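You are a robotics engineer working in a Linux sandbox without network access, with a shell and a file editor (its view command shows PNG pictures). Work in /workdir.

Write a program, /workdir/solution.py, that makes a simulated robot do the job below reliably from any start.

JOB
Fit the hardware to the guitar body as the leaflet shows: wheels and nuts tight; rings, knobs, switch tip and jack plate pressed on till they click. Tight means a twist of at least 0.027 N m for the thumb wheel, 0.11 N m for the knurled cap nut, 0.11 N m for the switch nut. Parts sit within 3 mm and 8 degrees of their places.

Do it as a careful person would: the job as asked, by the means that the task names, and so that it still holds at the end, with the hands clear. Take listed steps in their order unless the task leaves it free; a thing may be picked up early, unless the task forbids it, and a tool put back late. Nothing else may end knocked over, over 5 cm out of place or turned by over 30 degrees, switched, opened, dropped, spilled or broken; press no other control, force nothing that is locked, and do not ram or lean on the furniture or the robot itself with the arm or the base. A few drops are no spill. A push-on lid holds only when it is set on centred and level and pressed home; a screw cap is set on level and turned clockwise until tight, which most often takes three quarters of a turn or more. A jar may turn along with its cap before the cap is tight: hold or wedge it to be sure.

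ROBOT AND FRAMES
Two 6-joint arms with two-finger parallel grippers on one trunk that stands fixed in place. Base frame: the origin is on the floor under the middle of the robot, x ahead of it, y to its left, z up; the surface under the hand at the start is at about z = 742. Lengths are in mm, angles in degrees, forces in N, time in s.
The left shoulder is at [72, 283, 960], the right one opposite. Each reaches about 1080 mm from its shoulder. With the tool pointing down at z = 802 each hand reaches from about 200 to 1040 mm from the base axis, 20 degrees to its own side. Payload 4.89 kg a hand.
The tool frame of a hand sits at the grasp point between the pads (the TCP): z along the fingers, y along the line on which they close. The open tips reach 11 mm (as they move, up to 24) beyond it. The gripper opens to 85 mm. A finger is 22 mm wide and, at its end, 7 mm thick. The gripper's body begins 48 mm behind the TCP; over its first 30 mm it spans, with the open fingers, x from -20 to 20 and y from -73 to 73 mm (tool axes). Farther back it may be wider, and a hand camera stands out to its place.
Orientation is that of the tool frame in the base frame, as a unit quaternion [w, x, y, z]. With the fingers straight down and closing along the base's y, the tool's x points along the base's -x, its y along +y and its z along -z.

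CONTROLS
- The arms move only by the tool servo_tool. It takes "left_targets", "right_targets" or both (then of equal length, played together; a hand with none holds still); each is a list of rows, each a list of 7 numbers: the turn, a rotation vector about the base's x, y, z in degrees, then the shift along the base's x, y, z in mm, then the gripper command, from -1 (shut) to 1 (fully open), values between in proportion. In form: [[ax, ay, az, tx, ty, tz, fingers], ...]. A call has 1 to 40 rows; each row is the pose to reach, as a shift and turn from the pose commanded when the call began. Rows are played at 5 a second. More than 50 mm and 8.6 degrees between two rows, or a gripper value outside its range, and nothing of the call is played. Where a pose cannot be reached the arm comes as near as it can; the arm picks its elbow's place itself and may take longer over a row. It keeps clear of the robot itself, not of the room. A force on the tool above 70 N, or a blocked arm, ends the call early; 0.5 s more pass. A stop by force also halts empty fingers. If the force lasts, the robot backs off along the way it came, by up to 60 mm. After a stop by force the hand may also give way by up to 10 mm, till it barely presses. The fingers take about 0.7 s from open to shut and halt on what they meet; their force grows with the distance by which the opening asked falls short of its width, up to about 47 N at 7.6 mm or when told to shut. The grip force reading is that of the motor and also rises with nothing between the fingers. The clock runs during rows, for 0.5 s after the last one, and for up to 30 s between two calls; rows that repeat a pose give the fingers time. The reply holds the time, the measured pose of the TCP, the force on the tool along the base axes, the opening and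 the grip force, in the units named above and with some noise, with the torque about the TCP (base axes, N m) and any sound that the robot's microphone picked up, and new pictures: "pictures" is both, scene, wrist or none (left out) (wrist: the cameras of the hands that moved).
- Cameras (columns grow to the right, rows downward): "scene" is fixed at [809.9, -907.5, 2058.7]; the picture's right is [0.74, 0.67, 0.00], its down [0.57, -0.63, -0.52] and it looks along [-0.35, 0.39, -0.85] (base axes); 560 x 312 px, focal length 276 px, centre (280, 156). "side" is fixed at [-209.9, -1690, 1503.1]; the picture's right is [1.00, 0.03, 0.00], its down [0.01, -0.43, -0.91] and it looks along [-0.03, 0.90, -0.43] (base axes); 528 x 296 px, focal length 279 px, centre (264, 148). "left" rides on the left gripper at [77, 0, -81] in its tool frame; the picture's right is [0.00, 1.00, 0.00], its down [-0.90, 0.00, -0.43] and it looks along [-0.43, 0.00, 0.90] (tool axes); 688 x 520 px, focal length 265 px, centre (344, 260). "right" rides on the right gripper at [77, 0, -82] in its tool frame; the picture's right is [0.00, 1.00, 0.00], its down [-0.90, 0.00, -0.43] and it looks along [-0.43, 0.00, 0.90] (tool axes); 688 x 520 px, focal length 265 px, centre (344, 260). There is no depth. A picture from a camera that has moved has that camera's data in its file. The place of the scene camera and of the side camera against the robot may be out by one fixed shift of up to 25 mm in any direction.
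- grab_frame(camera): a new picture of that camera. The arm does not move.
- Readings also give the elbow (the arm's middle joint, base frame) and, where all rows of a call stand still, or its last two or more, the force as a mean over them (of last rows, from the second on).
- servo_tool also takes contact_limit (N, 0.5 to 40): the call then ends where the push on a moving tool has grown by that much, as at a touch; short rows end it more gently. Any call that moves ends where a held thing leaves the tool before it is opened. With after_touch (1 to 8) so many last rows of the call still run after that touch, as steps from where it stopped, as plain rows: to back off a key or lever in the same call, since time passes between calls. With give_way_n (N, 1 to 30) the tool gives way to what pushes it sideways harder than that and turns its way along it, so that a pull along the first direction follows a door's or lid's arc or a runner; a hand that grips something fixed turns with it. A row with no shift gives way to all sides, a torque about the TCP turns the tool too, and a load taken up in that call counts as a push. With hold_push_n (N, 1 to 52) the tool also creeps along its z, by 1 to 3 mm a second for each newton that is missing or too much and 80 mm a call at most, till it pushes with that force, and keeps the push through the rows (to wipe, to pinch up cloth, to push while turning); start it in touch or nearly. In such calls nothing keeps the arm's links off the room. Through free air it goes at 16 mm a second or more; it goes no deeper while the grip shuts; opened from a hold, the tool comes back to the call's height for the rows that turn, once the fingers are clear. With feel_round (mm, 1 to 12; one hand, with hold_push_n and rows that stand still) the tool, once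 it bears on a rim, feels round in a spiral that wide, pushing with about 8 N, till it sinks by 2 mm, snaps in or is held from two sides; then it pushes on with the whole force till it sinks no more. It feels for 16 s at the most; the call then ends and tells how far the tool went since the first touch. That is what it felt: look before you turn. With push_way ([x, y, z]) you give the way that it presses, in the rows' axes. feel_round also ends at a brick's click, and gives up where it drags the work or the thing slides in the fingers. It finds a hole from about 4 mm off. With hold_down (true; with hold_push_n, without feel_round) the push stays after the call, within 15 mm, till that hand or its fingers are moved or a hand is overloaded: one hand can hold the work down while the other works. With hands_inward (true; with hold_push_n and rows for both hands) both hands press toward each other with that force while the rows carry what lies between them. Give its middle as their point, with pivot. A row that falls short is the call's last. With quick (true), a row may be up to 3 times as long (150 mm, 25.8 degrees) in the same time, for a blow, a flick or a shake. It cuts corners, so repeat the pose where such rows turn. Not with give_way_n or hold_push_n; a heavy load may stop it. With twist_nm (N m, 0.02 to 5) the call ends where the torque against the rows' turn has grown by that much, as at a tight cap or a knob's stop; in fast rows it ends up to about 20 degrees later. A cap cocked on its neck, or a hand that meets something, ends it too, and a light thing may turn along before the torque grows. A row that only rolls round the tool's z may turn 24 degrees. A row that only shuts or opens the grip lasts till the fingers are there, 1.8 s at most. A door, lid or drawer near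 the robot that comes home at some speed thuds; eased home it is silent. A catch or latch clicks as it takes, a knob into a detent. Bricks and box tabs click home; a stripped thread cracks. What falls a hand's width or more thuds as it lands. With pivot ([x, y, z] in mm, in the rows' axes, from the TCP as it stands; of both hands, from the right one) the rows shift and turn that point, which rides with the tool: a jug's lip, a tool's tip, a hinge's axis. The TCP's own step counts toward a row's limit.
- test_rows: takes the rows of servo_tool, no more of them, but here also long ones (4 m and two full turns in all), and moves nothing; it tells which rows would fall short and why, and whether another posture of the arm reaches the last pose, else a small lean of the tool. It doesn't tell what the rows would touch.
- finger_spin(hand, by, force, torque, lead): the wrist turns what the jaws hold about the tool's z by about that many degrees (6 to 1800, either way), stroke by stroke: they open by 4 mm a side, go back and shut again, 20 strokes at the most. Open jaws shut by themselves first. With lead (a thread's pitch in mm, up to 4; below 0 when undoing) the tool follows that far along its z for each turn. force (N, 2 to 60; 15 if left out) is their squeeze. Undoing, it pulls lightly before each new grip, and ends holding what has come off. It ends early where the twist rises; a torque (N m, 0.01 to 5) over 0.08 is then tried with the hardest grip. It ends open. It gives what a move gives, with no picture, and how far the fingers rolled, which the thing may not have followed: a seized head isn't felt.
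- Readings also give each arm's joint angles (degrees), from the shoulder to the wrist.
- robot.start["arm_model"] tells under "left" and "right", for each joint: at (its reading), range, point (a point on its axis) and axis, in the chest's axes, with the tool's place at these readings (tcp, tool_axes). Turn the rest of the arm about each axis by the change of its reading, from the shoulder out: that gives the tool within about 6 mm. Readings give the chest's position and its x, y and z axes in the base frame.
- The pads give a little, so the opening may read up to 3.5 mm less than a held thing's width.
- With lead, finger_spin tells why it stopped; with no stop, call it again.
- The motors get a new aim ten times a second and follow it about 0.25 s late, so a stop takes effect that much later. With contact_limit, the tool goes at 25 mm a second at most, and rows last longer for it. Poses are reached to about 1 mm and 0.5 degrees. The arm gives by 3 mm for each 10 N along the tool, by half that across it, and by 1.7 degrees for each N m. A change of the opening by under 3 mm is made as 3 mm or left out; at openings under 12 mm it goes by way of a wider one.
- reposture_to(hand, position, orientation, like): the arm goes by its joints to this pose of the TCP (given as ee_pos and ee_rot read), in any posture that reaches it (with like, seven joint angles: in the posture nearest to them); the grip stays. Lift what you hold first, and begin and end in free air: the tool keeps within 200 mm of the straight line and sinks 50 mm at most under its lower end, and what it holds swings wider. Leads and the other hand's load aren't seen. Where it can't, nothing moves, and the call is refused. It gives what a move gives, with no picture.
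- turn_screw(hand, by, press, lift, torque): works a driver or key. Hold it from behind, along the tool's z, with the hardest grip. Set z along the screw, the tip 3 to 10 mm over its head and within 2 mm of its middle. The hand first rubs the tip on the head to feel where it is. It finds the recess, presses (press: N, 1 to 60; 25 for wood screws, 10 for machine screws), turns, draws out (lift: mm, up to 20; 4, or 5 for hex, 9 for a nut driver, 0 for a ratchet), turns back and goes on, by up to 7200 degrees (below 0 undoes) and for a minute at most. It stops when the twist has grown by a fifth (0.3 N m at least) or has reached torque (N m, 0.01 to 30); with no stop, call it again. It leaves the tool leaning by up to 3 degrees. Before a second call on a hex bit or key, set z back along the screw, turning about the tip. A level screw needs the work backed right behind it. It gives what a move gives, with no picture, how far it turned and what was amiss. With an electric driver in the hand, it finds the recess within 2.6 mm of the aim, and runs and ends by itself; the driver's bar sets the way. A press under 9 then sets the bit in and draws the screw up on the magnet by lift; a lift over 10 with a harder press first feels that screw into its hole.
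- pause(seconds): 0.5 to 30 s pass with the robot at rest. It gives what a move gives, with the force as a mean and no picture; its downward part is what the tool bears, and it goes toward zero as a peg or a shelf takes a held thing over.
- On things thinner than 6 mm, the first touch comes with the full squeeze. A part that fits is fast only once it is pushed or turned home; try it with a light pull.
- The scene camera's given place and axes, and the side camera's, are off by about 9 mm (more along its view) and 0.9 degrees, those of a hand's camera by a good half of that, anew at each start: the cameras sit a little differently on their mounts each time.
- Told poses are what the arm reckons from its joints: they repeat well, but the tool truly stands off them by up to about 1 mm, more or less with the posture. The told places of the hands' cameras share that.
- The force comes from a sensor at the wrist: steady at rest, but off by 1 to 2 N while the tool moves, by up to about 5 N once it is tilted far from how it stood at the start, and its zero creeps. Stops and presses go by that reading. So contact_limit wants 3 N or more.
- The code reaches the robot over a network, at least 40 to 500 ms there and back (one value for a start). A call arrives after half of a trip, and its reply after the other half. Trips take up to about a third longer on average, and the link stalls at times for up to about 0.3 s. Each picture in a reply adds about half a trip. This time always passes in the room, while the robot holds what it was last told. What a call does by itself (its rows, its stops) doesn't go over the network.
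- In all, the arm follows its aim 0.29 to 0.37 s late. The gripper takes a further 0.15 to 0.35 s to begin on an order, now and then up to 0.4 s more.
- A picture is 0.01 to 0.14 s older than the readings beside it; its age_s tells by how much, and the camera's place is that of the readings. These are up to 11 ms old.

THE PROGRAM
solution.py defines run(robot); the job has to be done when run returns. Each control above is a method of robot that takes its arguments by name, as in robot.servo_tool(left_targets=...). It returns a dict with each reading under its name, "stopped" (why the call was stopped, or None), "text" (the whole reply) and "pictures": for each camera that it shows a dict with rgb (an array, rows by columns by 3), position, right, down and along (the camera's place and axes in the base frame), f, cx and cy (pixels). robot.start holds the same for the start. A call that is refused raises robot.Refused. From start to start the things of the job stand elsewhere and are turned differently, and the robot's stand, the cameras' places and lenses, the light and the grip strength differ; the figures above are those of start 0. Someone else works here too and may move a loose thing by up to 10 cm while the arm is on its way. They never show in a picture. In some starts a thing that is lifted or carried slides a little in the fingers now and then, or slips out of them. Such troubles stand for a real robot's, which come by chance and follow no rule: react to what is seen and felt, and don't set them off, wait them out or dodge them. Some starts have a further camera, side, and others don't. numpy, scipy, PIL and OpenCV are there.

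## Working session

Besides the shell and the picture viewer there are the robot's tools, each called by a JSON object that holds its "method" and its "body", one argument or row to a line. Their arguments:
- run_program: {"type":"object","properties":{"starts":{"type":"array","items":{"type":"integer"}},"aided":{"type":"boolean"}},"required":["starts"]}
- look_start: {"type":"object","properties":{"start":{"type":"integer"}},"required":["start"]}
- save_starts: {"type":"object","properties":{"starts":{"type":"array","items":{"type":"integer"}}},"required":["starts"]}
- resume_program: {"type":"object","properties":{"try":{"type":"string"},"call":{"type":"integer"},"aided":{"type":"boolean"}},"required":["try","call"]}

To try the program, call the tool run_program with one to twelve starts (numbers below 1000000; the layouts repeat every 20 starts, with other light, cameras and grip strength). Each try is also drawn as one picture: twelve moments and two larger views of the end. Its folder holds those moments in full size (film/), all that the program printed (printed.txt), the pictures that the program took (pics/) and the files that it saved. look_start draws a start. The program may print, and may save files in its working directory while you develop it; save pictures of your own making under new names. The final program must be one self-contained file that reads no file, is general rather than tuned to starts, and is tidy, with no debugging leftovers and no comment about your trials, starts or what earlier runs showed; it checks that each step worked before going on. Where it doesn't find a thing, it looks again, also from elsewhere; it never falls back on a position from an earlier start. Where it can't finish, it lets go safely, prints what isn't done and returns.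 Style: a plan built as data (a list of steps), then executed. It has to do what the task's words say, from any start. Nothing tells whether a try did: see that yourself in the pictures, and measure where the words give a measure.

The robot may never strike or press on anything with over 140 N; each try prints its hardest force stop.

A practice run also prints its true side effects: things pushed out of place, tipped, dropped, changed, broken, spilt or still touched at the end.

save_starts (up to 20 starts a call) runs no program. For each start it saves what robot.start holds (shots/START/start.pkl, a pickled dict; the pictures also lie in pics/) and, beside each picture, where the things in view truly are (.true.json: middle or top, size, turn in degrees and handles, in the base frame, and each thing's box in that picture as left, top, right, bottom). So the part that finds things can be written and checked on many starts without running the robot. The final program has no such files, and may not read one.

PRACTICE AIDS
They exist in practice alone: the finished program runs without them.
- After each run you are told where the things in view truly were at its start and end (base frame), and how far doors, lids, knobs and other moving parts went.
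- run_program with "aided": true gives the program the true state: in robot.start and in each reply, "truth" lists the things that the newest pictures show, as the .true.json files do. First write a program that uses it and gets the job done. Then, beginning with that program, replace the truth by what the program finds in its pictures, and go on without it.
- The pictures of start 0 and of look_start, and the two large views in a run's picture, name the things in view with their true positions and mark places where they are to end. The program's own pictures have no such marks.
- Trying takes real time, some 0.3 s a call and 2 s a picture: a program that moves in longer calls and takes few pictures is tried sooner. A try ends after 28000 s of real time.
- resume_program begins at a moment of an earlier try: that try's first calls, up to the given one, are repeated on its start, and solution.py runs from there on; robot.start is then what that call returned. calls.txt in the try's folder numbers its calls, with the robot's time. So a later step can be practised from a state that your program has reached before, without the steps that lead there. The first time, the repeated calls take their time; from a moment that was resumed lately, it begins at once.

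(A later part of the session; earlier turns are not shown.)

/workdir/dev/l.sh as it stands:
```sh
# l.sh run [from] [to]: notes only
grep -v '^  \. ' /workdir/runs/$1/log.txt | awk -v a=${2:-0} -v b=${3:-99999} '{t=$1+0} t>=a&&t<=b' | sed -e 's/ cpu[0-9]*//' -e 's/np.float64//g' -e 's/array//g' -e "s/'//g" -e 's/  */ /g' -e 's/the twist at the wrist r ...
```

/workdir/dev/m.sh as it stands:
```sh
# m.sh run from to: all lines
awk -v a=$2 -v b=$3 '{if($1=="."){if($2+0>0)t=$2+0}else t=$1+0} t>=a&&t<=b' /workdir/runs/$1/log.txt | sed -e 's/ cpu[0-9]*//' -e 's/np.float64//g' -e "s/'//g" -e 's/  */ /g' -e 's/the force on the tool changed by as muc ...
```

```bash
cd /workdir && sh dev/m.sh 019_start602 850 895 230; echo; sh dev/m.sh 019_start618 880 925 230
```

```text
 . 851.6 r [633.2 -219.4 836.5] [-0.1 0.1 115.3] F [-0.4 0.2 0.2] M [-0.04 -0.04 -0.02] w 0.0 36.1 
852s STEP switch washer
 . 855.8 r [632.8 -220.5 848.6] [0. -0.2 29.5] F [-0.3 -0.2 0.2] M [0.01 -0.03 -0.01] w 85.2 0.0 
 . v120 call 334
 . 859.8 r [632.9 -220.5 847.6] [-0.2 0. -60.8] F [-0.1 0.1 0.6] M [-0.03 0. 0. ] w 85.2 0.1 
 . v121 call 336
860s inspect switch washer [v120, v121] 0.83 d [0.05 2.13 -0.1 ] lean 0.0 (switch washer, array([0.4, 0. , 0.1]), 0)
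 . 862.1 r [635.1 -224.4 837.9] [0.1 -0.1 -66.7] F [0. 0.1 0.6] M [-0.04 0.01 0. ] w 45.2 0.0 
 . 866.0 r [635.1 -224.6 807.6] [0.1 -0.1 -66.7] F [0. 0.3 1. ] M [-0.06 0.02 0.01] w 45.2 0.1 
 . 868.1 r [635.1 -224.6 807.8] [0.1 -0.1 -66.7] F [0. -0.3 1.2] M [0.04 0.02 0. ] w 30.8 45.3 
868s took switch washer 30.8 30.985 4.714 True [0.01 0.31 -0.01] bite 4.246 lean 0 off 7
 . 870.6 r [635.2 -224.7 822.5] [0.1 -0.1 -66.7] F [0.2 -0.1 0. ] M [0. 0.04 -0.01] w 30.8 45.5 
 . 874.1 r [598.1 -160.4 836.3] [0.1 0. -1.6] F [-0.2 -0.2 0.9] M [0.02 -0.02 0.01] w 30.8 45.8 
 . v122 call 342
874s body [-0.43 0.04 -0.06 0.03 -0.02 0.05] 0.59
874s hold switch washer [v122] 0.63 d [0.26 -0.01 -0.91] lean 2.5 [-0.23 0.91 -2.55] 0.6 (switch washer, array([-0.3, 0.2, 1.3]), 0)
 . 876.2 r [598.2 -160.3 830.6] [0.1 0. -1.6] F [0. 0. 0.8] M [-0.01 0.01 0. ] w 30.8 46.3 
876s over [-0.12 -0.06 0.16]
 . 879.9 r [598.2 -159.9 811.3] [0. 0. -1.6] F [-0.1 -0.3 0.4] M [-0.01 -0.04 0. ] w 30.8 45.8 
880s down 4.102 22.2 0 3.675
 . 880.6 r [597.9 -160.2 810.7] [-0.2 -0.1 -1.7] F [-0.1 0. 0.7] M [-0.02 -0.01 -0.01] w 39.3 0.1 stopped in row 1 (right hand): the force on the tool passed its limit at 70 N (the readings are from after the stop); the commanded 
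 . 882.3 r [597.5 -160.1 836. ] [-0.1 -0.1 -1.7] F [-0.2 0.2 0.2] M [-0.04 0. 0. ] w 38.4 0.1 
 . 886.0 r [591.8 -159.8 852. ] [0.1 0.1 88.6] F [-0.1 -0.5 0. ] M [0.04 -0.01 -0.01] w 84.8 0.0 
 . v123 call 348
 . 890.1 r [591.7 -159.7 852. ] [0.1 0. -1.9] F [-0.2 -0.2 0. ] M [0.01 -0.02 -0.01] w 84.8 0.0 
 . v124 call 350
890s body [0.23 -0.14 -0.22 0. -0. -0.05] 0.668
890s inspect switch washer [v123, v124] 0.66 d [-0.1 0.23 -0.61] lean 0.0 (switch washer, array([-0.1, -0.2, 0.1]), 0)
890s misfit switch washer True 0.255 0.315 0.156
890s TRIAL switch washer True 2
890s STEP switch nut
 . 894.7 r [613.2 -436.1 817.6] [-0. 0.3 -104. ] F [-0.1 0.1 0.9] M [-0.03 -0.01 0. ] w 84.8 0.1 
 . v125 call 352

 . 880.6 r [488.6 -349. 771.8] [-0. 0.2 -168.9] F [-2.7 0.6 7.9] M [-0.02 -0.02 0.01] w 0.0 38.0 stopped in row 19 (right hand): TOUCH
 . 883.1 r [488.8 -349.5 771.7] [-0. 0.2 -168.9] F [-1.1 0.2 5.5] M [-0.03 0.04 0. ] w 0.0 39.7 
 . 885.5 r [483. -365. 772.1] [-0. 0.3 -168.9] F [0. 2.3 5.3] M [-0.05 0.05 0. ] w 0.0 40.0 
886s slid switch washer [-5.8 -15.5 0.4] [-6.44 -15.88 0. ] [0. 2.3 5.3] None
 . 887.7 r [482.2 -365.4 795.1] [-0. 0.2 -168.9] F [-0.5 0.2 -0.1] M [-0.03 -0.07 -0.01] w 0.0 36.1 
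888s STEP switch washer
 . 901.6 r [482.3 -364.8 808.3] [0. -0.1 -33. ] F [-0.1 -0.1 -0.7] M [0.01 0. -0.01] w 85.3 0.1 
 . v119 call 334
 . 905.7 r [482.4 -365.3 807.7] [0.1 0. 57. ] F [-0.3 0.1 -0.9] M [-0.01 -0.04 0. ] w 85.3 0.1 
 . v120 call 336
906s inspect switch washer [v119, v120] 0.85 d [0.61 0.15 -0. ] lean 0.0 (switch washer, array([0.6, -0.1, -0.1]), 0)
 . 914.9 r [483.4 -365.2 800.1] [0.1 0. -28.6] F [0. 0.3 0.6] M [-0.06 0. 0.02] w 45.2 0.1 
 . 918.6 r [483.1 -365.5 770.2] [0.1 0. -28.5] F [-1.3 -0.2 0.3] M [0.02 -0.19 0.02] w 45.2 0.1 
 . 920.0 r [483.3 -365.3 772.2] [0.1 0.1 -28.5] F [0.1 -0.5 -0.2] M [0.06 0. 0.01] w 0.0 34.8 stopped in row 1 (right hand): the force on the tool passed its limit at 70 N (the readings are from after the stop); the commanded pose
920s took switch washer 0.0 30.889 46.345 True [0.06 0.69 -0.05] bite 1.821 lean 0 off 0
920s TROUBLE the hand did not get hold of the switch washer
 . 922.9 r [483.4 -365.4 772.5] [0.1 0. -28.5] F [-0.1 -0.7 0. ] M [0.09 -0.01 0.01] w 0.0 0.2 
925s STEP switch washer
```

```bash
cd /workdir && sh dev/m.sh 019_start605 680 720 200; echo;  sh dev/m.sh 019_start605 850 885 230
```

```text
680s inspect switch washer [v094, v095] 0.86 d [0.02 0.09 0.08] lean 0.0 (switch washer, array([-0.2, -0.2, -0.8]), 0)
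 . 689.3 r [376.3 -568.2 843.9] [0. -0.3 149.6] F [0.3 -0.3 0.5] M [0.06 0.06 0.01] w 85.2 0.0 
 . 691.5 r [376.2 -568.2 844. ] [0. -0.3 149.6] F [-0.1 -0.4 0.3] M [0.07 0. 0.01] w 0.0 33.6 
 . 696.1 r [376.2 -568.1 819. ] [0. -0.3 149.6] F [0.9 0.2 0.7] M [0.01 0.12 0.02] w 0.0 33.7 stopped in row 19 (right hand): TOUCH
 . 698.6 r [376.1 -568.1 819. ] [0. -0.3 149.6] F [0.4 0.4 2.8] M [0.01 0.13 0.01] w 0.0 33.6 
 . 701.4 r [367.5 -600. 818.8] [-0.2 -0.5 149.6] F [-0.3 1.2 5.9] M [0.14 0.08 0.01] w 0.0 34.1 
701s slid switch washer [-8.6 -31.9 -0.2] [-8.85 -32.26 0. ] [-0.3 1.2 5.9] None
 . 703.7 r [367.1 -599.8 842. ] [0. -0.3 149.6] F [0.4 -0.1 0. ] M [0.02 0.09 -0.03] w 0.0 34.0 
704s STEP switch washer
 . 709.2 r [367.8 -600.3 851.9] [0.4 0. -53.7] F [0.4 -0.9 -0.2] M [0.14 0.09 -0.01] w 85.2 0.1 
 . 711.5 r [367.5 -599.9 855.1] [0.3 0.1 -14.5] F [0.7 -0.2 -0.3] M [0.04 0.11 0. ] w 85.2 0.0 
 . v096 call 275
 . 715.5 r [367.4 -599.8 855.1] [-0. 0.1 -104.7] F [0.1 -0.4 -0.2] M [0.07 0.05 0. ] w 85.2 0.0 
 . v097 call 277
716s inspect switch washer [v096, v097] 0.05 d [1.73 2.58 0.68] lean 0.0 (switch washer, array([3.7, 10.1, -1.5]), 0)
716s TROUBLE the switch washer is not where it was
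716s STEP switch washer

 . 858.3 r [304.2 -605.3 805.5] [-0.2 0.1 -15.7] F [0. -0.8 -1. ] M [0.13 0.03 0.02] w 85.2 0.0 
 . 860.8 r [304.2 -605.3 805.5] [-0.2 0.1 -15.7] F [0.2 -0.3 -1.1] M [0.05 0.05 0.01] w 0.0 31.8 
 . 865.5 r [303.8 -605. 779.9] [-0.2 0.1 -15.7] F [0. -0.2 0.3] M [0.06 0.01 0. ] w 0.0 31.6 stopped in row 20 (right hand): TOUCH
 . 868.0 r [303.9 -605.1 779.7] [-0.2 0.1 -15.7] F [-0.8 0.8 5.9] M [0.05 -0.01 -0.01] w 0.0 34.3 
 . 869.4 r [299.1 -611.5 779.9] [-0.2 0.1 -15.7] F [0.4 -0.2 0.7] M [0.05 0.09 0.01] w 0.0 32.0 stopped in row 4 (right hand): the force on the tool passed its limit at 79 N (the readings are from after the stop); the commanded po
869s slid switch washer [-4.8 -6.4 0.2] [53.08 -309.64 0. ] [0.4 -0.2 0.7] stopped in row 4 (right hand): the force on the tool passed its limit at 79 N (the readings are from after the stop); the commanded pose is now the measure
 . 871.6 r [298.8 -611.5 804.6] [-0.2 0.1 -15.7] F [0.9 -0.4 -0.5] M [0.06 0.16 0. ] w 0.0 31.6 
872s STEP switch washer
 . 877.6 r [299.5 -636.7 815.8] [-0.1 -0.1 -21.7] F [0.2 -1.2 -0.4] M [0.16 0.05 0.01] w 85.2 0.0 
 . v114 call 331
 . 882.1 r [299.1 -636.6 815.7] [-0.1 -0.1 -111.6] F [-0.2 -0.3 -0.3] M [0.04 0.01 0.01] w 85.2 0.1 
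 . v115 call 333
882s inspect switch washer [v114, v115] -0.02 d [-2.22 -1.12 3.41] lean 0.0 (switch washer, array([6.1, 6.8, -4.3]), 0)
882s TROUBLE the switch washer is not where it was
882s STEP switch washer
```

```bash
cd /workdir && sh dev/l.sh 019_start617 770 1260 190 | grep -E "took|inspect|slid|examine"; echo; sh dev/m.sh 019_start617 1025 1040 200; echo; sh dev/l.sh 019_start608 750 1260 190 | grep -E "took|inspect|slid|examine"; echo;  sh dev/l.sh 019_start618 750 1005 190 | grep -E "took|inspect|slid|examine"
```

```text
783s inspect switch washer [v107, v108] 0.86 d [0.11 0.16 0.49] lean 0.0 (switch washer, ([ 0.8, -0.5, 0.8]), 0)
791s took switch washer 32.4 31.975 0.004 True [-0.4 -0.18 0.03] bite 4.39 lean 0 off 0
833s examine switch washer [v112, v113, v114] 0.86 d [0. 0. 0.] lean 0.0 (switch washer, ([ 0.2, -0.3, 0.2]), 0)
854s inspect switch washer [v115, v116] 0.69 d [-0.06 0.02 0.22] lean 0.0 (switch washer, ([ 0.3, -0.4, 0. ]), 0)
867s took switch washer 0.0 31.786 36.586 True [-0.41 0.17 0.34] bite 2.135 lean 0 off 0
906s examine switch washer [v120, v121, v122] 0.74 d [0. 0. 0.] lean 0.0 (switch washer, ([ 0.1, -0.1, 0.4]), 0)
926s inspect switch washer [v123, v124] 0.80 d [ 0.26 -0.07 -0.22] lean 0.0 (switch washer, ([-0.1, 0. , 0.6]), 0)
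960s slid switch washer [ -75.5 -164.7 0. ] [ -75.91 -164.64 0. ] [0.5 0.5 6.2] None
973s inspect switch washer [v125, v126] -0.08 d [-0.5 0.39 -2.98] lean 0.0 (switch washer, ([16.9, 9.3, 3.6]), 0)
1006s examine switch washer [v130, v131, v132] 0.90 d [0. 0. 0.] lean 0.0 (switch washer, ([0.6, 0.2, 0.1]), 0)
1022s inspect switch washer [v133, v134] 0.86 d [-0.11 0.01 0.05] lean 0.0 (switch washer, ([0.8, 0.2, 0. ]), 0)
1034s took switch washer 0.0 31.618 37.691 True [ 0.66 -0.06 0.13] bite 2.117 lean 0 off 0
1072s examine switch washer [v138, v139, v140] 0.85 d [0. 0. 0.] lean 0.0 (switch washer, ([0.4, 0.3, 0.2]), 0)
1089s inspect switch washer [v141, v142] 0.84 d [-0.13 -0.05 0.11] lean 0.0 (switch washer, ([0.5, 0.4, 0.1]), 0)
1103s took switch washer 0.0 31.886 43.229 True [0. 0.36 0.34] bite 1.96 lean 0 off 0
1140s examine switch washer [v146, v147, v148] 0.71 d [0. 0. 0.] lean 0.0 (switch washer, ([ 0.8, -0.5, 0.4]), 0)
1158s inspect switch washer [v149, v150] 0.86 d [-0.11 0.17 0.53] lean 0.0 (switch washer, ([ 0.9, -0.7, -0.2]), 0)
1170s took switch washer 0.0 31.667 35.598 True [-0.09 0.11 0.14] bite 2.285 lean 0 off 7
1210s examine switch washer [v154, v155, v156] 0.62 d [0. 0. 0.] lean 0.0 (switch washer, ([0.8, 0.2, 0.2]), 0)
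1226s inspect switch washer [v157, v158] 0.84 d [ 0.31 0.06 -0.19] lean 0.0 (switch washer, ([0.5, 0.1, 0.4]), 0)
1252s slid switch washer [-10.7 -8.1 0.2] [-10.5 -7.77 0. ] [0.5 1.5 5.4] None

 . 1028.2 r [530.2 -395.8 807.6] [0.1 -0.1 28.5] F [0.1 0. 0.5] M [0. 0.01 0.01] w 46.0 0.1 
 . 1032.0 r [530.8 -395.8 777.9] [0.1 -0.1 28.5] F [0.1 0.4 0.6] M [-0.06 0.01 0.02] w 46.0 0.0 
 . 1034.5 r [530.5 -396. 780.3] [0. -0.1 28.5] F [0.4 0. 6.5] M [0.02 0.02 0.02] w 0.0 38.8 
1034s took switch washer 0.0 31.618 37.691 True [0.66 -0.06 0.13] bite 2.117 lean 0 off 0
1034s TROUBLE the hand did not get hold of the switch washer
 . 1035.9 r [530.5 -396. 780.3] [0.1 -0.1 28.5] F [-0.2 0.4 3.4] M [-0.03 0.05 0.01] w 0.0 39.0 
 . 1038.2 r [530.4 -396. 780.6] [0. 0. 28.5] F [-0.3 0.1 3.1] M [-0.04 0. 0. ] w 5.2 0.3 
 . 1039.9 r [530.2 -395.9 804.6] [0. -0.1 28.5] F [0. 0.2 0.1] M [-0.02 0. -0.03] w 5.6 0.2 
1040s STEP switch washer

760s inspect switch washer [v099, v100] 0.83 d [ 0.06 -0.66 -0.19] lean 0.0 (switch washer, ([ 0.8, -0.3, 0.1]), 0)
769s took switch washer 30.3 31.391 0.104 True [ 0.08 -0.42 0.32] bite 4.299 lean 0 off 0
812s examine switch washer [v104, v105, v106] 0.91 d [0. 0. 0.] lean 0.0 (switch washer, ([ 0.5, -0.1, -0.3]), 0)
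831s inspect switch washer [v107, v108] 0.87 d [ 0.13 0.07 -0.69] lean 0.0 (switch washer, ([ 0.4, -0.2, 0.4]), 0)
858s slid switch washer [-38. -71.5 -0.1] [-37.88 -71.43 0. ] [0.7 0.6 3.1] None
878s inspect switch washer [v109, v110] -0.02 d [ 1.03 -0.18 -4.06] lean 0.0 (switch washer, ([2.4, 5.5, 4.5]), 0)
912s examine switch washer [v114, v115, v116] 0.85 d [0. 0. 0.] lean 0.0 (switch washer, ([ 0.6, -0.8, 0.2]), 0)
928s inspect switch washer [v117, v118] 0.87 d [-0.03 -0.13 -0.26] lean 0.0 (switch washer, ([ 0.7, -0.6, 0.5]), 0)
943s took switch washer 29.9 31.121 94.846 False [-0.01 -0.46 -0.37] bite 2.103 lean 15 off 0
1004s examine switch washer [v122, v123, v124] 0.89 d [0. 0. 0.] lean 0.0 (switch washer, ([ 0.4, -0.2, 0.1]), 0)
1024s inspect switch washer [v125, v126] 0.86 d [ 0.19 0.01 -0.19] lean 0.0 (switch washer, ([ 0.3, -0.2, 0.3]), 0)
1057s slid switch washer [ -23.9 -211.6 0.2] [ -23.69 -212.18 0. ] [-1.5 0.1 4. ] None
1074s inspect switch washer [v127, v128] -0.04 d [ 0.25 -0.92 -0.98] lean 0.0 (switch washer, ([ 6.9, 18.3, 1.3]), 0)
1108s examine switch washer [v132, v133, v134] 0.92 d [0. 0. 0.] lean 0.0 (switch washer, ([ 0.5, -0.1, 0.4]), 0)
1125s inspect switch washer [v135, v136] 0.86 d [ 0.2 -0.06 0.15] lean 0.0 (switch washer, ([0.3, 0. , 0.3]), 0)
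1148s slid switch washer [ -5.5 -17.9 0.1] [ -5.43 -17.83 0. ] [-1. 1.2 5.7] None
1166s inspect switch washer [v137, v138] 0.87 d [ 0.53 1.47 -0.07] lean 0.0 (switch washer, ([ 0.3, -0.6, 0.4]), 0)
1181s took switch washer 30.3 31.157 65.775 False [-0.12 0.25 -0.13] bite 3.333 lean 15 off 7

768s inspect switch washer [v107, v108] 0.79 d [-0.07 0.03 -0.1 ] lean 0.0 (switch washer, ([0.5, 0.4, 0.1]), 0)
795s slid switch washer [ -53. -139.2 0.1] [ -53.26 -139.41 0. ] [-0.5 1.9 3.5] None
812s inspect switch washer [v109, v110] -0.08 d [ 0.61 -0.38 -2.56] lean 0.0 (switch washer, ([ 5.9, 17. , 2.7]), 0)
844s examine switch washer [v114, v115, v116] 0.92 d [0. 0. 0.] lean 0.0 (switch washer, ([0.4, 0.5, 0.1]), 0)
863s inspect switch washer [v117, v118] 0.86 d [-0.01 0.02 0.26] lean 0.0 (switch washer, ([ 0.4, 0.5, -0.1]), 0)
886s slid switch washer [ -5.8 -15.5 0.4] [ -6.44 -15.88 0. ] [0. 2.3 5.3] None
906s inspect switch washer [v119, v120] 0.85 d [ 0.61 0.15 -0. ] lean 0.0 (switch washer, ([ 0.6, -0.1, -0.1]), 0)
920s took switch washer 0.0 30.889 46.345 True [ 0.06 0.69 -0.05] bite 1.821 lean 0 off 0
958s examine switch washer [v124, v125, v126] 0.78 d [0. 0. 0.] lean 0.0 (switch washer, ([0.3, 0.2, 0.4]), 0)
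968s inspect switch washer [v127, v128] 0.84 d [-0.1 -0.06 0.1 ] lean 0.0 (switch washer, ([0.4, 0.3, 0.2]), 0)
976s took switch washer 31.6 31.085 8.483 True [-0.16 0.26 0.21] bite 4.29 lean 0 off 7
1002s inspect switch washer [v130, v131] 0.73 d [-0.71 -0.28 0.09] lean 0.0 (switch washer, ([-0.2, 0.1, -0.4]), 0)
```

```bash
cd /workdir && cat src/40_view.py src/45_calibrate.py src/50_search.py src/55_relief.py; awk 'length>120 && !/# dev$/ {print FILENAME": "FNR": "length}' src/*.py; python3 -m pyflakes --version; python3 -m pycodestyle --version
```

```text
# ---------------------------------------------------------------- pictures

EDGE_CONTRAST, FAINT_CONTRAST = 12, 5


class View:
    """A picture with the place of its camera."""

    def __init__(self, picture, arm=None):
        axes = np.transpose([picture['right'], picture['down'], picture['along']])
        self.told = pose(Rotation.from_matrix(axes).as_matrix(), picture['position'])
        self.focal, self.centre = picture['f'], np.array([picture['cx'], picture['cy']]) - 0.5
        self.rgb = np.asarray(picture['rgb'], np.uint8)
        self.arm = arm
        self.hand = [apply(arm.tool, piece) for piece in hand_pieces(arm.width)] if arm else []
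        self.remount(arm.mount if arm else np.eye(4))
        note('view', self, picture)  # dev

    def remount(self, mount, margin=3):
        """Corrects the camera's place, and marks which pixels the gripper leaves free."""
        self.camera = self.told @ mount
        self.eye = self.camera[:3, 3]
        free = np.pad(np.ones(np.subtract(self.rgb.shape[:2], 2), np.uint8), 1)
        for piece in self.hand:
            self.paint(free, piece, 0)
        self.free = cv2.erode(free, np.ones((2 * margin + 1,) * 2, np.uint8))
        self.overlook([])

    def overlook(self, things):
        """Leaves open to a search only those free pixels that show none of these known things."""
        known = np.zeros_like(self.free)
        for corners in things:
            if np.min((corners - self.eye) @ self.camera[:3, 2]) > 5:
                self.paint(known, corners, 1)
        self.open, self.fields = self.free & ~cv2.dilate(known, np.ones((5, 5), np.uint8)), {}

    def project(self, points):
        local = (points - self.eye) @ self.camera[:3, :3]
        return local[..., :2] * (self.focal / np.maximum(local[..., 2:], 1)) + self.centre

    def paint(self, image, corners, value):
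        cv2.fillConvexPoly(image, cv2.convexHull(np.rint(self.project(corners)).astype(np.int32)), value)

    def smooth(self):
        """The picture with its grain evened out and its dark tones spread."""
        return 16 * np.sqrt(cv2.GaussianBlur(self.rgb.astype(np.float32), (0, 0), 0.7) + 12)

    def field(self, blur):
        """For each pixel: the doubled direction of the edges near it (two layers), its lightness, and if it is open."""
        if blur not in self.fields:
            self.fields.clear()
            directions = cv2.GaussianBlur(self.ridges * self.open[..., None], (0, 0), blur) * (3.8 * blur)
            lightness = np.clip((cv2.cvtColor(self.rgb, cv2.COLOR_RGB2GRAY) - np.float32(95)) / 35, -1, 1)
            self.fields[blur] = np.dstack([directions, lightness, self.open]) * self.open[..., None]
        return self.fields[blur]

    def ridges(self):
        """The picture's edges, one pixel thin, as vectors at twice the angle of their normals."""
        dx, dy = (cv2.Sobel(self.smooth, -1, *order, scale=1 / 8) for order in ((1, 0), (0, 1)))
        doubled = np.dstack([np.sum(dx * dx - dy * dy, 2), np.sum(2 * dx * dy, 2)])
        power = length(doubled)
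        normal = np.arctan2(doubled[..., 1], doubled[..., 0]) / 2
        pixels = np.dstack(np.indices(power.shape, np.float32)[::-1])
        beside = [cv2.remap(power, pixels + way * np.dstack([np.cos(normal), np.sin(normal)]), None, cv2.INTER_LINEAR)
                  for way in (1, -1)]
        crest = (power >= np.maximum(*beside)) * self.free
        return doubled * (crest / (power + FAINT_CONTRAST ** 2))[..., None]

    def seek(self, points, tangents, reach):
        """Looks across the model's edges for edges in the picture, about that many pixels far.

        Gives each point's pixel, the direction across, the offset found, and how well it is borne out.
        """
        pixels = self.project(points)
        along = unit(self.project(points + 0.1 * tangents) - pixels)
        across = along[:, ::-1] * (-1, 1)
        steps = np.arange(-np.ceil(2.5 * reach) - 1, np.ceil(2.5 * reach) + 1.1, 0.5)
        lines = pixels[:, None] + across[:, None] * steps[:, None]
        profile = sum(sample(self.smooth, lines + k * along[:, None]) for k in (-0.8, 0.8)) / 2
        slope = length(profile[:, 2:] - profile[:, :-2])
        before, here, after = slope[:, :-2], slope[:, 1:-1], slope[:, 2:]
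        peak = (here > before) & (here >= after)
        offsets = steps[2:-2] + peak * 0.25 * (before - after) / np.minimum(before + after - 2 * here, -1e-6)
        weights = peak * here ** 2 / (here ** 2 + EDGE_CONTRAST ** 2) * np.exp(-0.5 * (offsets / reach) ** 2)
        total = weights.sum(1)
        return pixels, across, (weights * offsets).sum(1) / np.maximum(total, 1e-9), weights.max(1)


def sample(image, pixels, how=cv2.INTER_LINEAR):
    """The image's values at the pixels (column, row), zero outside."""
    flat = np.asarray(pixels, np.float32).reshape(-1, 2)
    padded = np.zeros((len(flat) // 256 + 1, 256, 2), np.float32)
    padded.reshape(-1, 2)[:len(flat)] = flat
    values = cv2.remap(image, padded, None, how).reshape(-1, *image.shape[2:])
    return values[:len(flat)].reshape(*np.shape(pixels)[:-1], *image.shape[2:])


def grid(xs, ys, z):
    """Points on a level plane; rows run along y and columns along x."""
    return np.stack(np.broadcast_arrays(xs[None], ys[:, None], z), axis=-1)


def spot_body(views, around, reach, cell, yaws, scales):
    """Matches the body's outline to the blue-green in the views: its likeness, pose and seeming scale."""
    points = grid(*(np.arange(-reach, reach, cell) + around[k] for k in (0, 1)), around[2])
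    votes, seen = 0, 0
    for view in views:
        red, green, blue = cv2.split(cv2.blur(view.rgb, (3, 3)).astype(np.float32))
        teal = (np.minimum(green, blue) - red) / (np.minimum(green, blue) + red + 15)
        pixels = view.project(points)
        votes += sample(np.clip((teal - 0.1) * 10, -1, 1) * view.free, pixels)
        seen += sample(view.free, pixels)
    votes /= np.maximum(seen, 1)
    half = int(230 / cell)
    found = []
    for yaw, scale in itertools.product(yaws, scales):
        outline, *holes = [np.rint(apply(turn(Z * yaw), loop)[:, :2] * scale / cell + half).astype(np.int32)
                           for loop in body_loops()]
        shape = cv2.fillPoly(np.zeros((2 * half + 1,) * 2, np.float32), [outline, *holes], 1)
        band = np.ones((2 * round(15 / cell) + 1,) * 2, np.uint8)
        pattern = 2 * shape - cv2.dilate(shape, band) - 0.7 * cv2.erode(shape, band)
        _, likeness, _, (column, row) = cv2.minMaxLoc(cv2.filter2D(votes, -1, pattern / np.abs(pattern).sum()))
        found.append((likeness, shift(*points[row, column]) @ turn(Z * yaw), scale))
    return max(found, key=lambda match: match[0])


def in_sight(model, frame, view, relief):
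    """The model's edge points and tangents that the view shows with the model at that pose."""
    points, tangents, _ = model.edges(apply(np.linalg.inv(frame), view.eye))
    shown = sample(view.free, view.project(apply(frame, points)), cv2.INTER_NEAREST) > 0
    if relief:
        shown &= ~relief.hides(apply(frame, points), view.eye)
    return points[shown], tangents[shown]


def align(model, views, placing, spread, reaches, values=None, relief=None):
    """Lays the model's edges on those in the views, seeking them ever more narrowly.

    placing(values, view) is the model's pose for some values, and spread tells how far each may lie from zero.
    Gives the best values, and for each view how well each of its edge points is borne out.
    """
    values = np.zeros(len(spread)) if values is None else values
    for count, reach in enumerate(reaches):
        if count % 4 == 0:
            sights = [in_sight(model, placing(values, view), view, relief) for view in views]
        stiffness = np.diag(np.asarray(spread, float) ** -2)
        pull = -stiffness @ values
        supports = []
        for view, (points, tangents) in zip(views, sights):
            frame = placing(values, view)
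            pixels, across, offsets, support = view.seek(apply(frame, points), tangents @ frame[:3, :3].T, reach)
            moved = [view.project(apply(placing(values + step, view), points)) for step in 1e-4 * np.eye(len(values))]
            slopes = np.sum((moved - pixels) * across, axis=2) / 1e-4
            weights = support / (support + 0.3) / (2 * reach ** 2)
            stiffness += (slopes * weights) @ slopes.T
            pull += (slopes * weights) @ offsets
            supports.append(support)
        values = values + np.linalg.solve(stiffness, pull)
    return values, supports


def calibrate(views, body):
    """From views all round the body: its pose, its scale, each camera's true seat, and how well all agrees."""
    sides = sorted({view.arm.side for view in views})
    mount_spread, arm_spread = [8, 8, 8, 1.5, 1.5, 1.5], [0.3, 0.3, 0.05, 0.03, 0.03, 0.1]
    spread = np.array([30, 30, 15, 0.03, 0.03, 10, 0.06] + (mount_spread + arm_spread) * len(sides))

    def errors(values, side):
        return values[7:].reshape(-1, 4, 3)[sides.index(side)]

    def mount(values, side):
        return nudged(np.eye(4), *errors(values, side)[:2])

    def placing(values, view):
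        correction = view.camera @ inverse(view.told @ mount(values, view.arm.side))
        reckoned = nudged(body, *values[:6].reshape(2, 3) + errors(values, view.arm.side)[2:])
        return correction @ reckoned @ scaling(USUAL_SCALE + values[6])

    marks, spotted = body_loops()[0][::12], []
    for view in views:
        view.remount(np.eye(4), 25)
        _, frame, scale = spot_body([view], body[:3, 3], 260, 4, heading(body) + np.arange(-10, 11, 2.5),
                                    np.arange(0.8, 1.15, 0.04))
        pixels = view.project(apply(frame, scale * marks))
        spotted.append((view, pixels, sample(view.free, pixels)[:, None] / 15))

    def misfits(values):
        gaps = [weight * (view.project(apply(placing(values, view), marks)) - pixels)
                for view, pixels, weight in spotted]
        return np.r_[np.ravel(gaps), values / spread]

    values = least_squares(misfits, np.zeros(len(spread)), x_scale=spread, loss='soft_l1', max_nfev=12).x
    note('coarse', values)  # dev
    for reaches in ((9, 9, 7, 7, 5, 5, 4, 3), (3, 2, 2, 1.5, 1.5, 1, 1, 0.8)):
        values, supports = align(BodyModel(), views, placing, spread, reaches, values)
        for view in views:
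            view.remount(mount(values, view.arm.side))
    note('calibrated', values, np.array([support.mean() for support in supports]))  # dev
    return (nudged(body, values[:3], values[3:6]), USUAL_SCALE + values[6],
            {side: mount(values, side) for side in sides}, np.median([support.mean() for support in supports]))


# ---------------------------------------------------------------- finding loose parts

RANDOM = np.random.default_rng(0)


class Shape(Solid):
    """A kind of part at its present size."""

    def __init__(self, kind, scale):
        super().__init__(kind.prisms, scale)
        self.kind, self.across, self.tips = kind, kind.across * scale, kind.tips * scale
        self.marks = kind.marks and Solid(kind.marks, scale, 0.8)
        self.dark_base = self.filled[0].high * kind.name.endswith('pickup')
        self.hull = np.vstack([prism.corners() for prism in self.filled[:3]])
        self.thickness = np.ptp(self.hull, axis=0).min()
        self.skin = np.array([(x, y, z) for prism in self.filled for x, y in prism.rim(1.5)[0]
                              for z in np.linspace(prism.low, prism.high, 5)])
        self.feet = 0.9 * (np.vstack([self.hull[::3], RANDOM.choice(self.skin, 30)]) - self.middle)
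        inside = RANDOM.uniform(self.hull.min(0), self.hull.max(0), (400, 3))
        self.core = inside[self.distance(inside) < -0.3][:24]

    def aspects(self):
        """Directions all round the part; for each some edge points and tangents, and the shades over its core."""
        height = np.linspace(-1, 1, 120)
        around = np.arange(120) * np.pi * (3 - np.sqrt(5))
        ways = np.c_[np.sqrt(1 - height ** 2)[:, None] * np.c_[np.cos(around), np.sin(around)], height]
        table, shades = [], []
        for way in ways:
            points, tangents, outline = self.edges(self.middle + 200 * way)
            share = np.cumsum((1 + outline) * np.where(points[:, 2] > self.dark_base - 0.3, 1, 0.3))
            chosen = np.searchsorted(share, (np.arange(64) + 0.5) / 64 * share[-1])
            table.append(np.vstack([points[chosen] - self.middle, self.core - self.middle, tangents[chosen]]))
            rays = self.core[:, None] + way * np.arange(self.radius, -0.5, -0.5)[:, None]
            surface = rays[np.arange(len(rays)), np.argmax(self.distance(rays) < 0.2, axis=1)]
            shades.append(np.where(surface[:, 2] > self.dark_base - 0.3, self.kind.shade, -1))
        return ways, np.array(table, np.float32).transpose(0, 2, 1).copy(), np.array(shades)

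    def likeness(self, views, relief, turns, middles, blur):
        """How well the views bear out the part at many poses, each a rotation and the place of its middle."""
        ways, table, shades = self.aspects
        total, weight = np.zeros((2, len(middles)))
        for view in views:
            seen = np.flatnonzero(sample(view.free, view.project(middles)) & ~relief.hides(middles + 3 * Z, view.eye))
            aspect = np.argmax(np.einsum('nij,ni->nj', turns[seen], view.eye - middles[seen]) @ ways.T, axis=1)
            local = (view.camera[:3, :3].T @ turns[seen]).astype(np.float32) @ table[aspect]
            local[:, :, :-64] += ((middles[seen] - view.eye) @ view.camera[:3, :3])[..., None]
            plane = local[:, :2, :-64] / np.maximum(local[:, 2:, :-64], 1)
            pixels = plane.transpose(0, 2, 1) * view.focal + view.centre.astype(np.float32)
            dx, dy = (local[:, :2, -64:] - plane[..., :64] * local[:, 2:, -64:]).transpose(1, 0, 2)
            field = sample(view.field(blur), pixels)
            doubled = np.array([dy * dy - dx * dx, -2 * dx * dy]) / (dx * dx + dy * dy + 1e-3)
            match = np.clip(field[:, :64, 0] * doubled[0] + field[:, :64, 1] * doubled[1], -0.2, 1)
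            one_sided = np.hypot(*np.mean((match - match.mean(1)[:, None]) * doubled, axis=2))
            shown = field[:, :64, 3].mean(1)
            right_shade = np.minimum(np.mean(shades[aspect] * field[:, 64:, 2], 1) - 0.5, 0.3 + 0.1 * self.kind.shade)
            total[seen] += match.mean(1) - 0.6 * one_sided + 0.25 * abs(self.kind.shade) * right_shade * shown
            weight[seen] += shown
        return total / (weight + 0.5)

    def search(self, views, relief, spots):
        """Poses in which the part may lie about the spots, with their likeness, the best first."""
        count = int(np.clip(len(spots) * 40, 4000, 80000))
        middles = spots[RANDOM.integers(len(spots), size=count)] + RANDOM.uniform(-3, 3, (count, 3))
        lies = np.c_[RANDOM.choice((0, *self.kind.rests), count), RANDOM.uniform(0, 360, count)]
        ground, normals = relief.footing(middles, RANDOM.random(count) < 0.5)
        props = np.clip(relief.height(middles, round(self.radius)) - ground, 0, 25) * (RANDOM.random(count) < 0.3)
        lies[:, 0] += RANDOM.uniform(-45, 45, count) * (props > 2)
        turns = (Rotation.from_rotvec(np.cross(Z, normals)) * Rotation.from_euler('yz', lies, degrees=True)).as_matrix()
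        middles[:, 2] = ground - np.min(np.einsum('nij,ni->nj', turns, normals) @ (self.hull - self.middle)[::3].T, 1)
        middles[:, 2] += props * RANDOM.random(count)
        scores = np.concatenate([self.likeness(views, relief, turns[k:k + 2000], middles[k:k + 2000], 3.5)
                                 for k in range(0, count, 2000)])
        for keep, blur, step in ((150, 3.5, 2.5), (80, 2, 1.8), (60, 2, 1.4), (40, 2, 1), (30, 1, 0.8), (20, 1, 0.5)):
            chosen = self.distinct(turns, middles, scores, keep)
            turns, middles = turns[chosen], middles[chosen]
            for _ in range(2):
                moves, spins = RANDOM.normal(0, step, (2, len(chosen), 24, 3)) * (np.arange(24) > 0)[:, None]
                turns = Rotation.from_rotvec(spins.reshape(-1, 3) / 22).as_matrix() @ np.repeat(turns, 24, 0)
                middles = (middles[:, None] + moves).reshape(-1, 3)
                scores = self.likeness(views, relief, turns, middles, blur) - self.unrest(relief, turns, middles)
                best = scores.reshape(-1, 24).argmax(1) + 24 * np.arange(len(chosen))
                turns, middles, scores = turns[best], middles[best], scores[best]
        return [(scores[k], pose(turns[k], middles[k]) @ shift(*-self.middle))
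                for k in self.distinct(turns, middles, scores, 6)]

    def unrest(self, relief, turns, middles):
        """A penalty for poses in which the part would sink in, float, or lean where there is nothing to lean on."""
        corners = middles[:, None] + self.feet @ turns.transpose(0, 2, 1)
        ground, below = relief.ground(corners), relief.height(corners, 4)
        below = np.where(below < corners[..., 2] + 8, below, ground)
        sunk = np.max(ground - corners[..., 2], axis=1) - 1
        afloat = np.min(corners[..., 2] - below, axis=1) - 3
        leans = np.degrees(np.arccos(np.clip(turns[:, 2, 2], -1, 1)))
        askew = np.abs(leans[:, None] - self.kind.rests).min(1)
        unpropped = (np.ptp(below, axis=1) < 2) * (askew - 6)
        return (0.01, 0.01, 0.002, 0.005) @ np.maximum([sunk, afloat, askew, unpropped], 0)

    def distinct(self, turns, middles, scores, count):
        """The indices of the best poses, leaving out those that are much like a better one."""
        order, chosen = np.argsort(-scores)[:3000], []
        while len(order) and len(chosen) < count:
            chosen.append(order[0])
            agreement = np.sum(turns[order] * turns[order[0]], axis=1)
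            alike = (length(middles[order] - middles[order[0]]) < 6) & (agreement[:, 2] > 0.93)
            order = order[~(alike & ((np.abs(agreement[:, 1]) > 0.96) | (self.kind.turns == 0)))]
        return chosen

    def score(self, views, relief, frame):
        likeness = self.likeness(views, relief, frame[None, :3, :3], apply(frame, [self.middle]), 1)[0]
        return likeness + 0.35 * self.marks_show(views, relief, frame)

    def moved(self, frame, move=(0, 0, 0), spin=(0, 0, 0)):
        """The pose moved, and turned about the part's middle."""
        return nudged(frame @ shift(*self.middle), move, spin) @ shift(*-self.middle)

    def squared(self, frame):
        """The nearest pose in which the part is upright, on its side or on its head."""
        askew = lean(frame) - 90 * round(lean(frame) / 90)
        return self.moved(frame, spin=askew * unit(np.cross(frame[:3, 2], Z)))

    def polish(self, views, relief, frame):
        """The nearest pose that fits the views' edges; it is level, or on its side, if it is nearly so."""
        for reaches in ((3, 2, 2, 1.5), (1.5, 1, 1, 0.8)):
            square = self.squared(frame)
            frame, tilt = (square, 0.01) if length(apply(square - frame, self.hull)).max() < 2.5 else (frame, 6)
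            values, _ = align(self, views, lambda values, view: self.moved(frame, values[:3], values[3:]),
                              (2, 2, 2, tilt, tilt, 4), reaches, relief=relief)
            frame = self.moved(frame, values[:3], values[3:])
        return frame

    def marks_show(self, views, relief, frame):
        """How clearly the marks on the part's top, or the dark bore in its foot, show with the part at that pose."""
        lengthwise, crosswise = [], []
        for view in views if self.marks else []:
            face, middle = apply(frame, [self.marks.middle, self.middle])
            points, tangents = in_sight(self.marks, frame, view, relief)
            if angle(view.eye - face, face - middle) < 75 and len(points):
                pixels, _, _, support = view.seek(apply(frame, points), tangents @ frame[:3, :3].T, 1)
                inner, outer = (np.median(sample(view.smooth, pixels + way * (pixels - view.project(face))))
                                for way in (-0.5, 0.4))
                support = support * (self.marks.middle[2] > 0 or inner < outer - 10) - 0.2
                lengthwise += list(support[np.abs(tangents[:, 1]) > 0.7])
                crosswise += list(support[np.abs(tangents[:, 1]) < 0.7])
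        return min(sum(supports) / (len(supports) + 10) for supports in (lengthwise, crosswise))

    def readings(self, views, relief, point):
        """The poses in which close views may show the part at the point, each with its score."""
        frames = [frame for _, frame in self.search(views, relief, point + RANDOM.normal(0, 6, (250, 3)))[:4]]
        if self.marks:
            frames += [self.moved(frames[0], spin=roll * frames[0][:3, 1]) for roll in (90, -90, 180)]
            frames.append(frames[-1] @ shift(z=-self.dark_base))
        for frame in (self.polish(views, relief, frame) for frame in frames):
            unrest = self.unrest(relief, frame[None, :3, :3], apply(frame, [self.middle]))[0]
            yield self.score(views, relief, frame) - unrest, frame


class Relief:
    """The heights of the bench and of the things on it, each given by its corners, on a grid of 1 mm."""

    def __init__(self, board, body, scale, things):
        self.frame = shift(350, 650) @ inverse(board)
        self.floor = np.full((1300, 800), board[2, 3] + BOARD.low * scale, np.float32)
        self.raise_to(self.floor, [apply(board, BOARD.corners() * scale)])
        loops = [self.cells(apply(body, loop * scale)) for loop in body_loops()]
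        cv2.fillPoly(self.floor, [loops[0][:-59]], body[2, 3] + CAVITIES[0].low * scale)
        cv2.fillPoly(self.floor, loops, body[2, 3])
        self.above_parts = body[2, 3] + 35
        self.widened = {0: self.floor.copy()}
        self.raise_to(self.widened[0], things)

    def raise_to(self, heights, things):
        for corners in sorted(things, key=lambda corners: corners[:, 2].max()):
            cv2.fillConvexPoly(heights, cv2.convexHull(self.cells(corners)), corners[:, 2].max())

    def cells(self, points):
        return np.rint(points @ self.frame[:2, :3].T + self.frame[:2, 3]).astype(np.int32)

    def read(self, heights, points):
        cells = self.cells(points)
        return heights[np.clip(cells[..., 1], 0, 1299), np.clip(cells[..., 0], 0, 799)]

    def ground(self, points):
        """The height of the table, board or body under each point."""
        return self.read(self.floor, points)

    def footing(self, points, astride):
        """The height and normal of what a part would lie on; where astride, it leans across steps."""
        around = np.array([self.ground(points + 14 * way) for way in (X, Y, -X, -Y)])
        slopes = np.clip((around[2:] - around[:2]).T / 34, -0.6, 0.6) * astride[:, None]
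        heights = np.where(astride, (around.min(0) + around.max(0)) / 2, self.ground(points))
        return heights, unit(np.c_[slopes, np.ones(len(points))])

    def height(self, points, margin=0):
        """The greatest height within the margin round each point."""
        if margin not in self.widened:
            form = cv2.MORPH_ELLIPSE if margin < 8 else cv2.MORPH_RECT
            self.widened[margin] = cv2.dilate(self.widened[0], cv2.getStructuringElement(form, (2 * margin + 1,) * 2))
        return self.read(self.widened[margin], points)

    def clearance(self, points, margin):
        return np.min(points[..., 2] - self.height(points, margin), axis=-1)

    def room(self, points, margin, berth):
        """How far the points could sink and keep the margin, and from tall things the wider berth."""
        high = points[:, 2] > self.above_parts
        return np.min(points[:, 2] - np.where(high, self.height(points, berth), self.height(points, margin)))

    def hides(self, points, eye):
        steps = np.array([0.03, 0.06, 0.1, 0.15, 0.2, 0.27, 0.4, 0.6])[:, None]
        return self.clearance(points[:, None] + steps * (eye - points)[:, None], 0) < 0
src/20_catalogue.py: 117: 123
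src/70_grasp.py: 115: 121
src/70_grasp.py: 162: 123
python3.13: No module named pyflakes
python3.13: No module named pycodestyle
```

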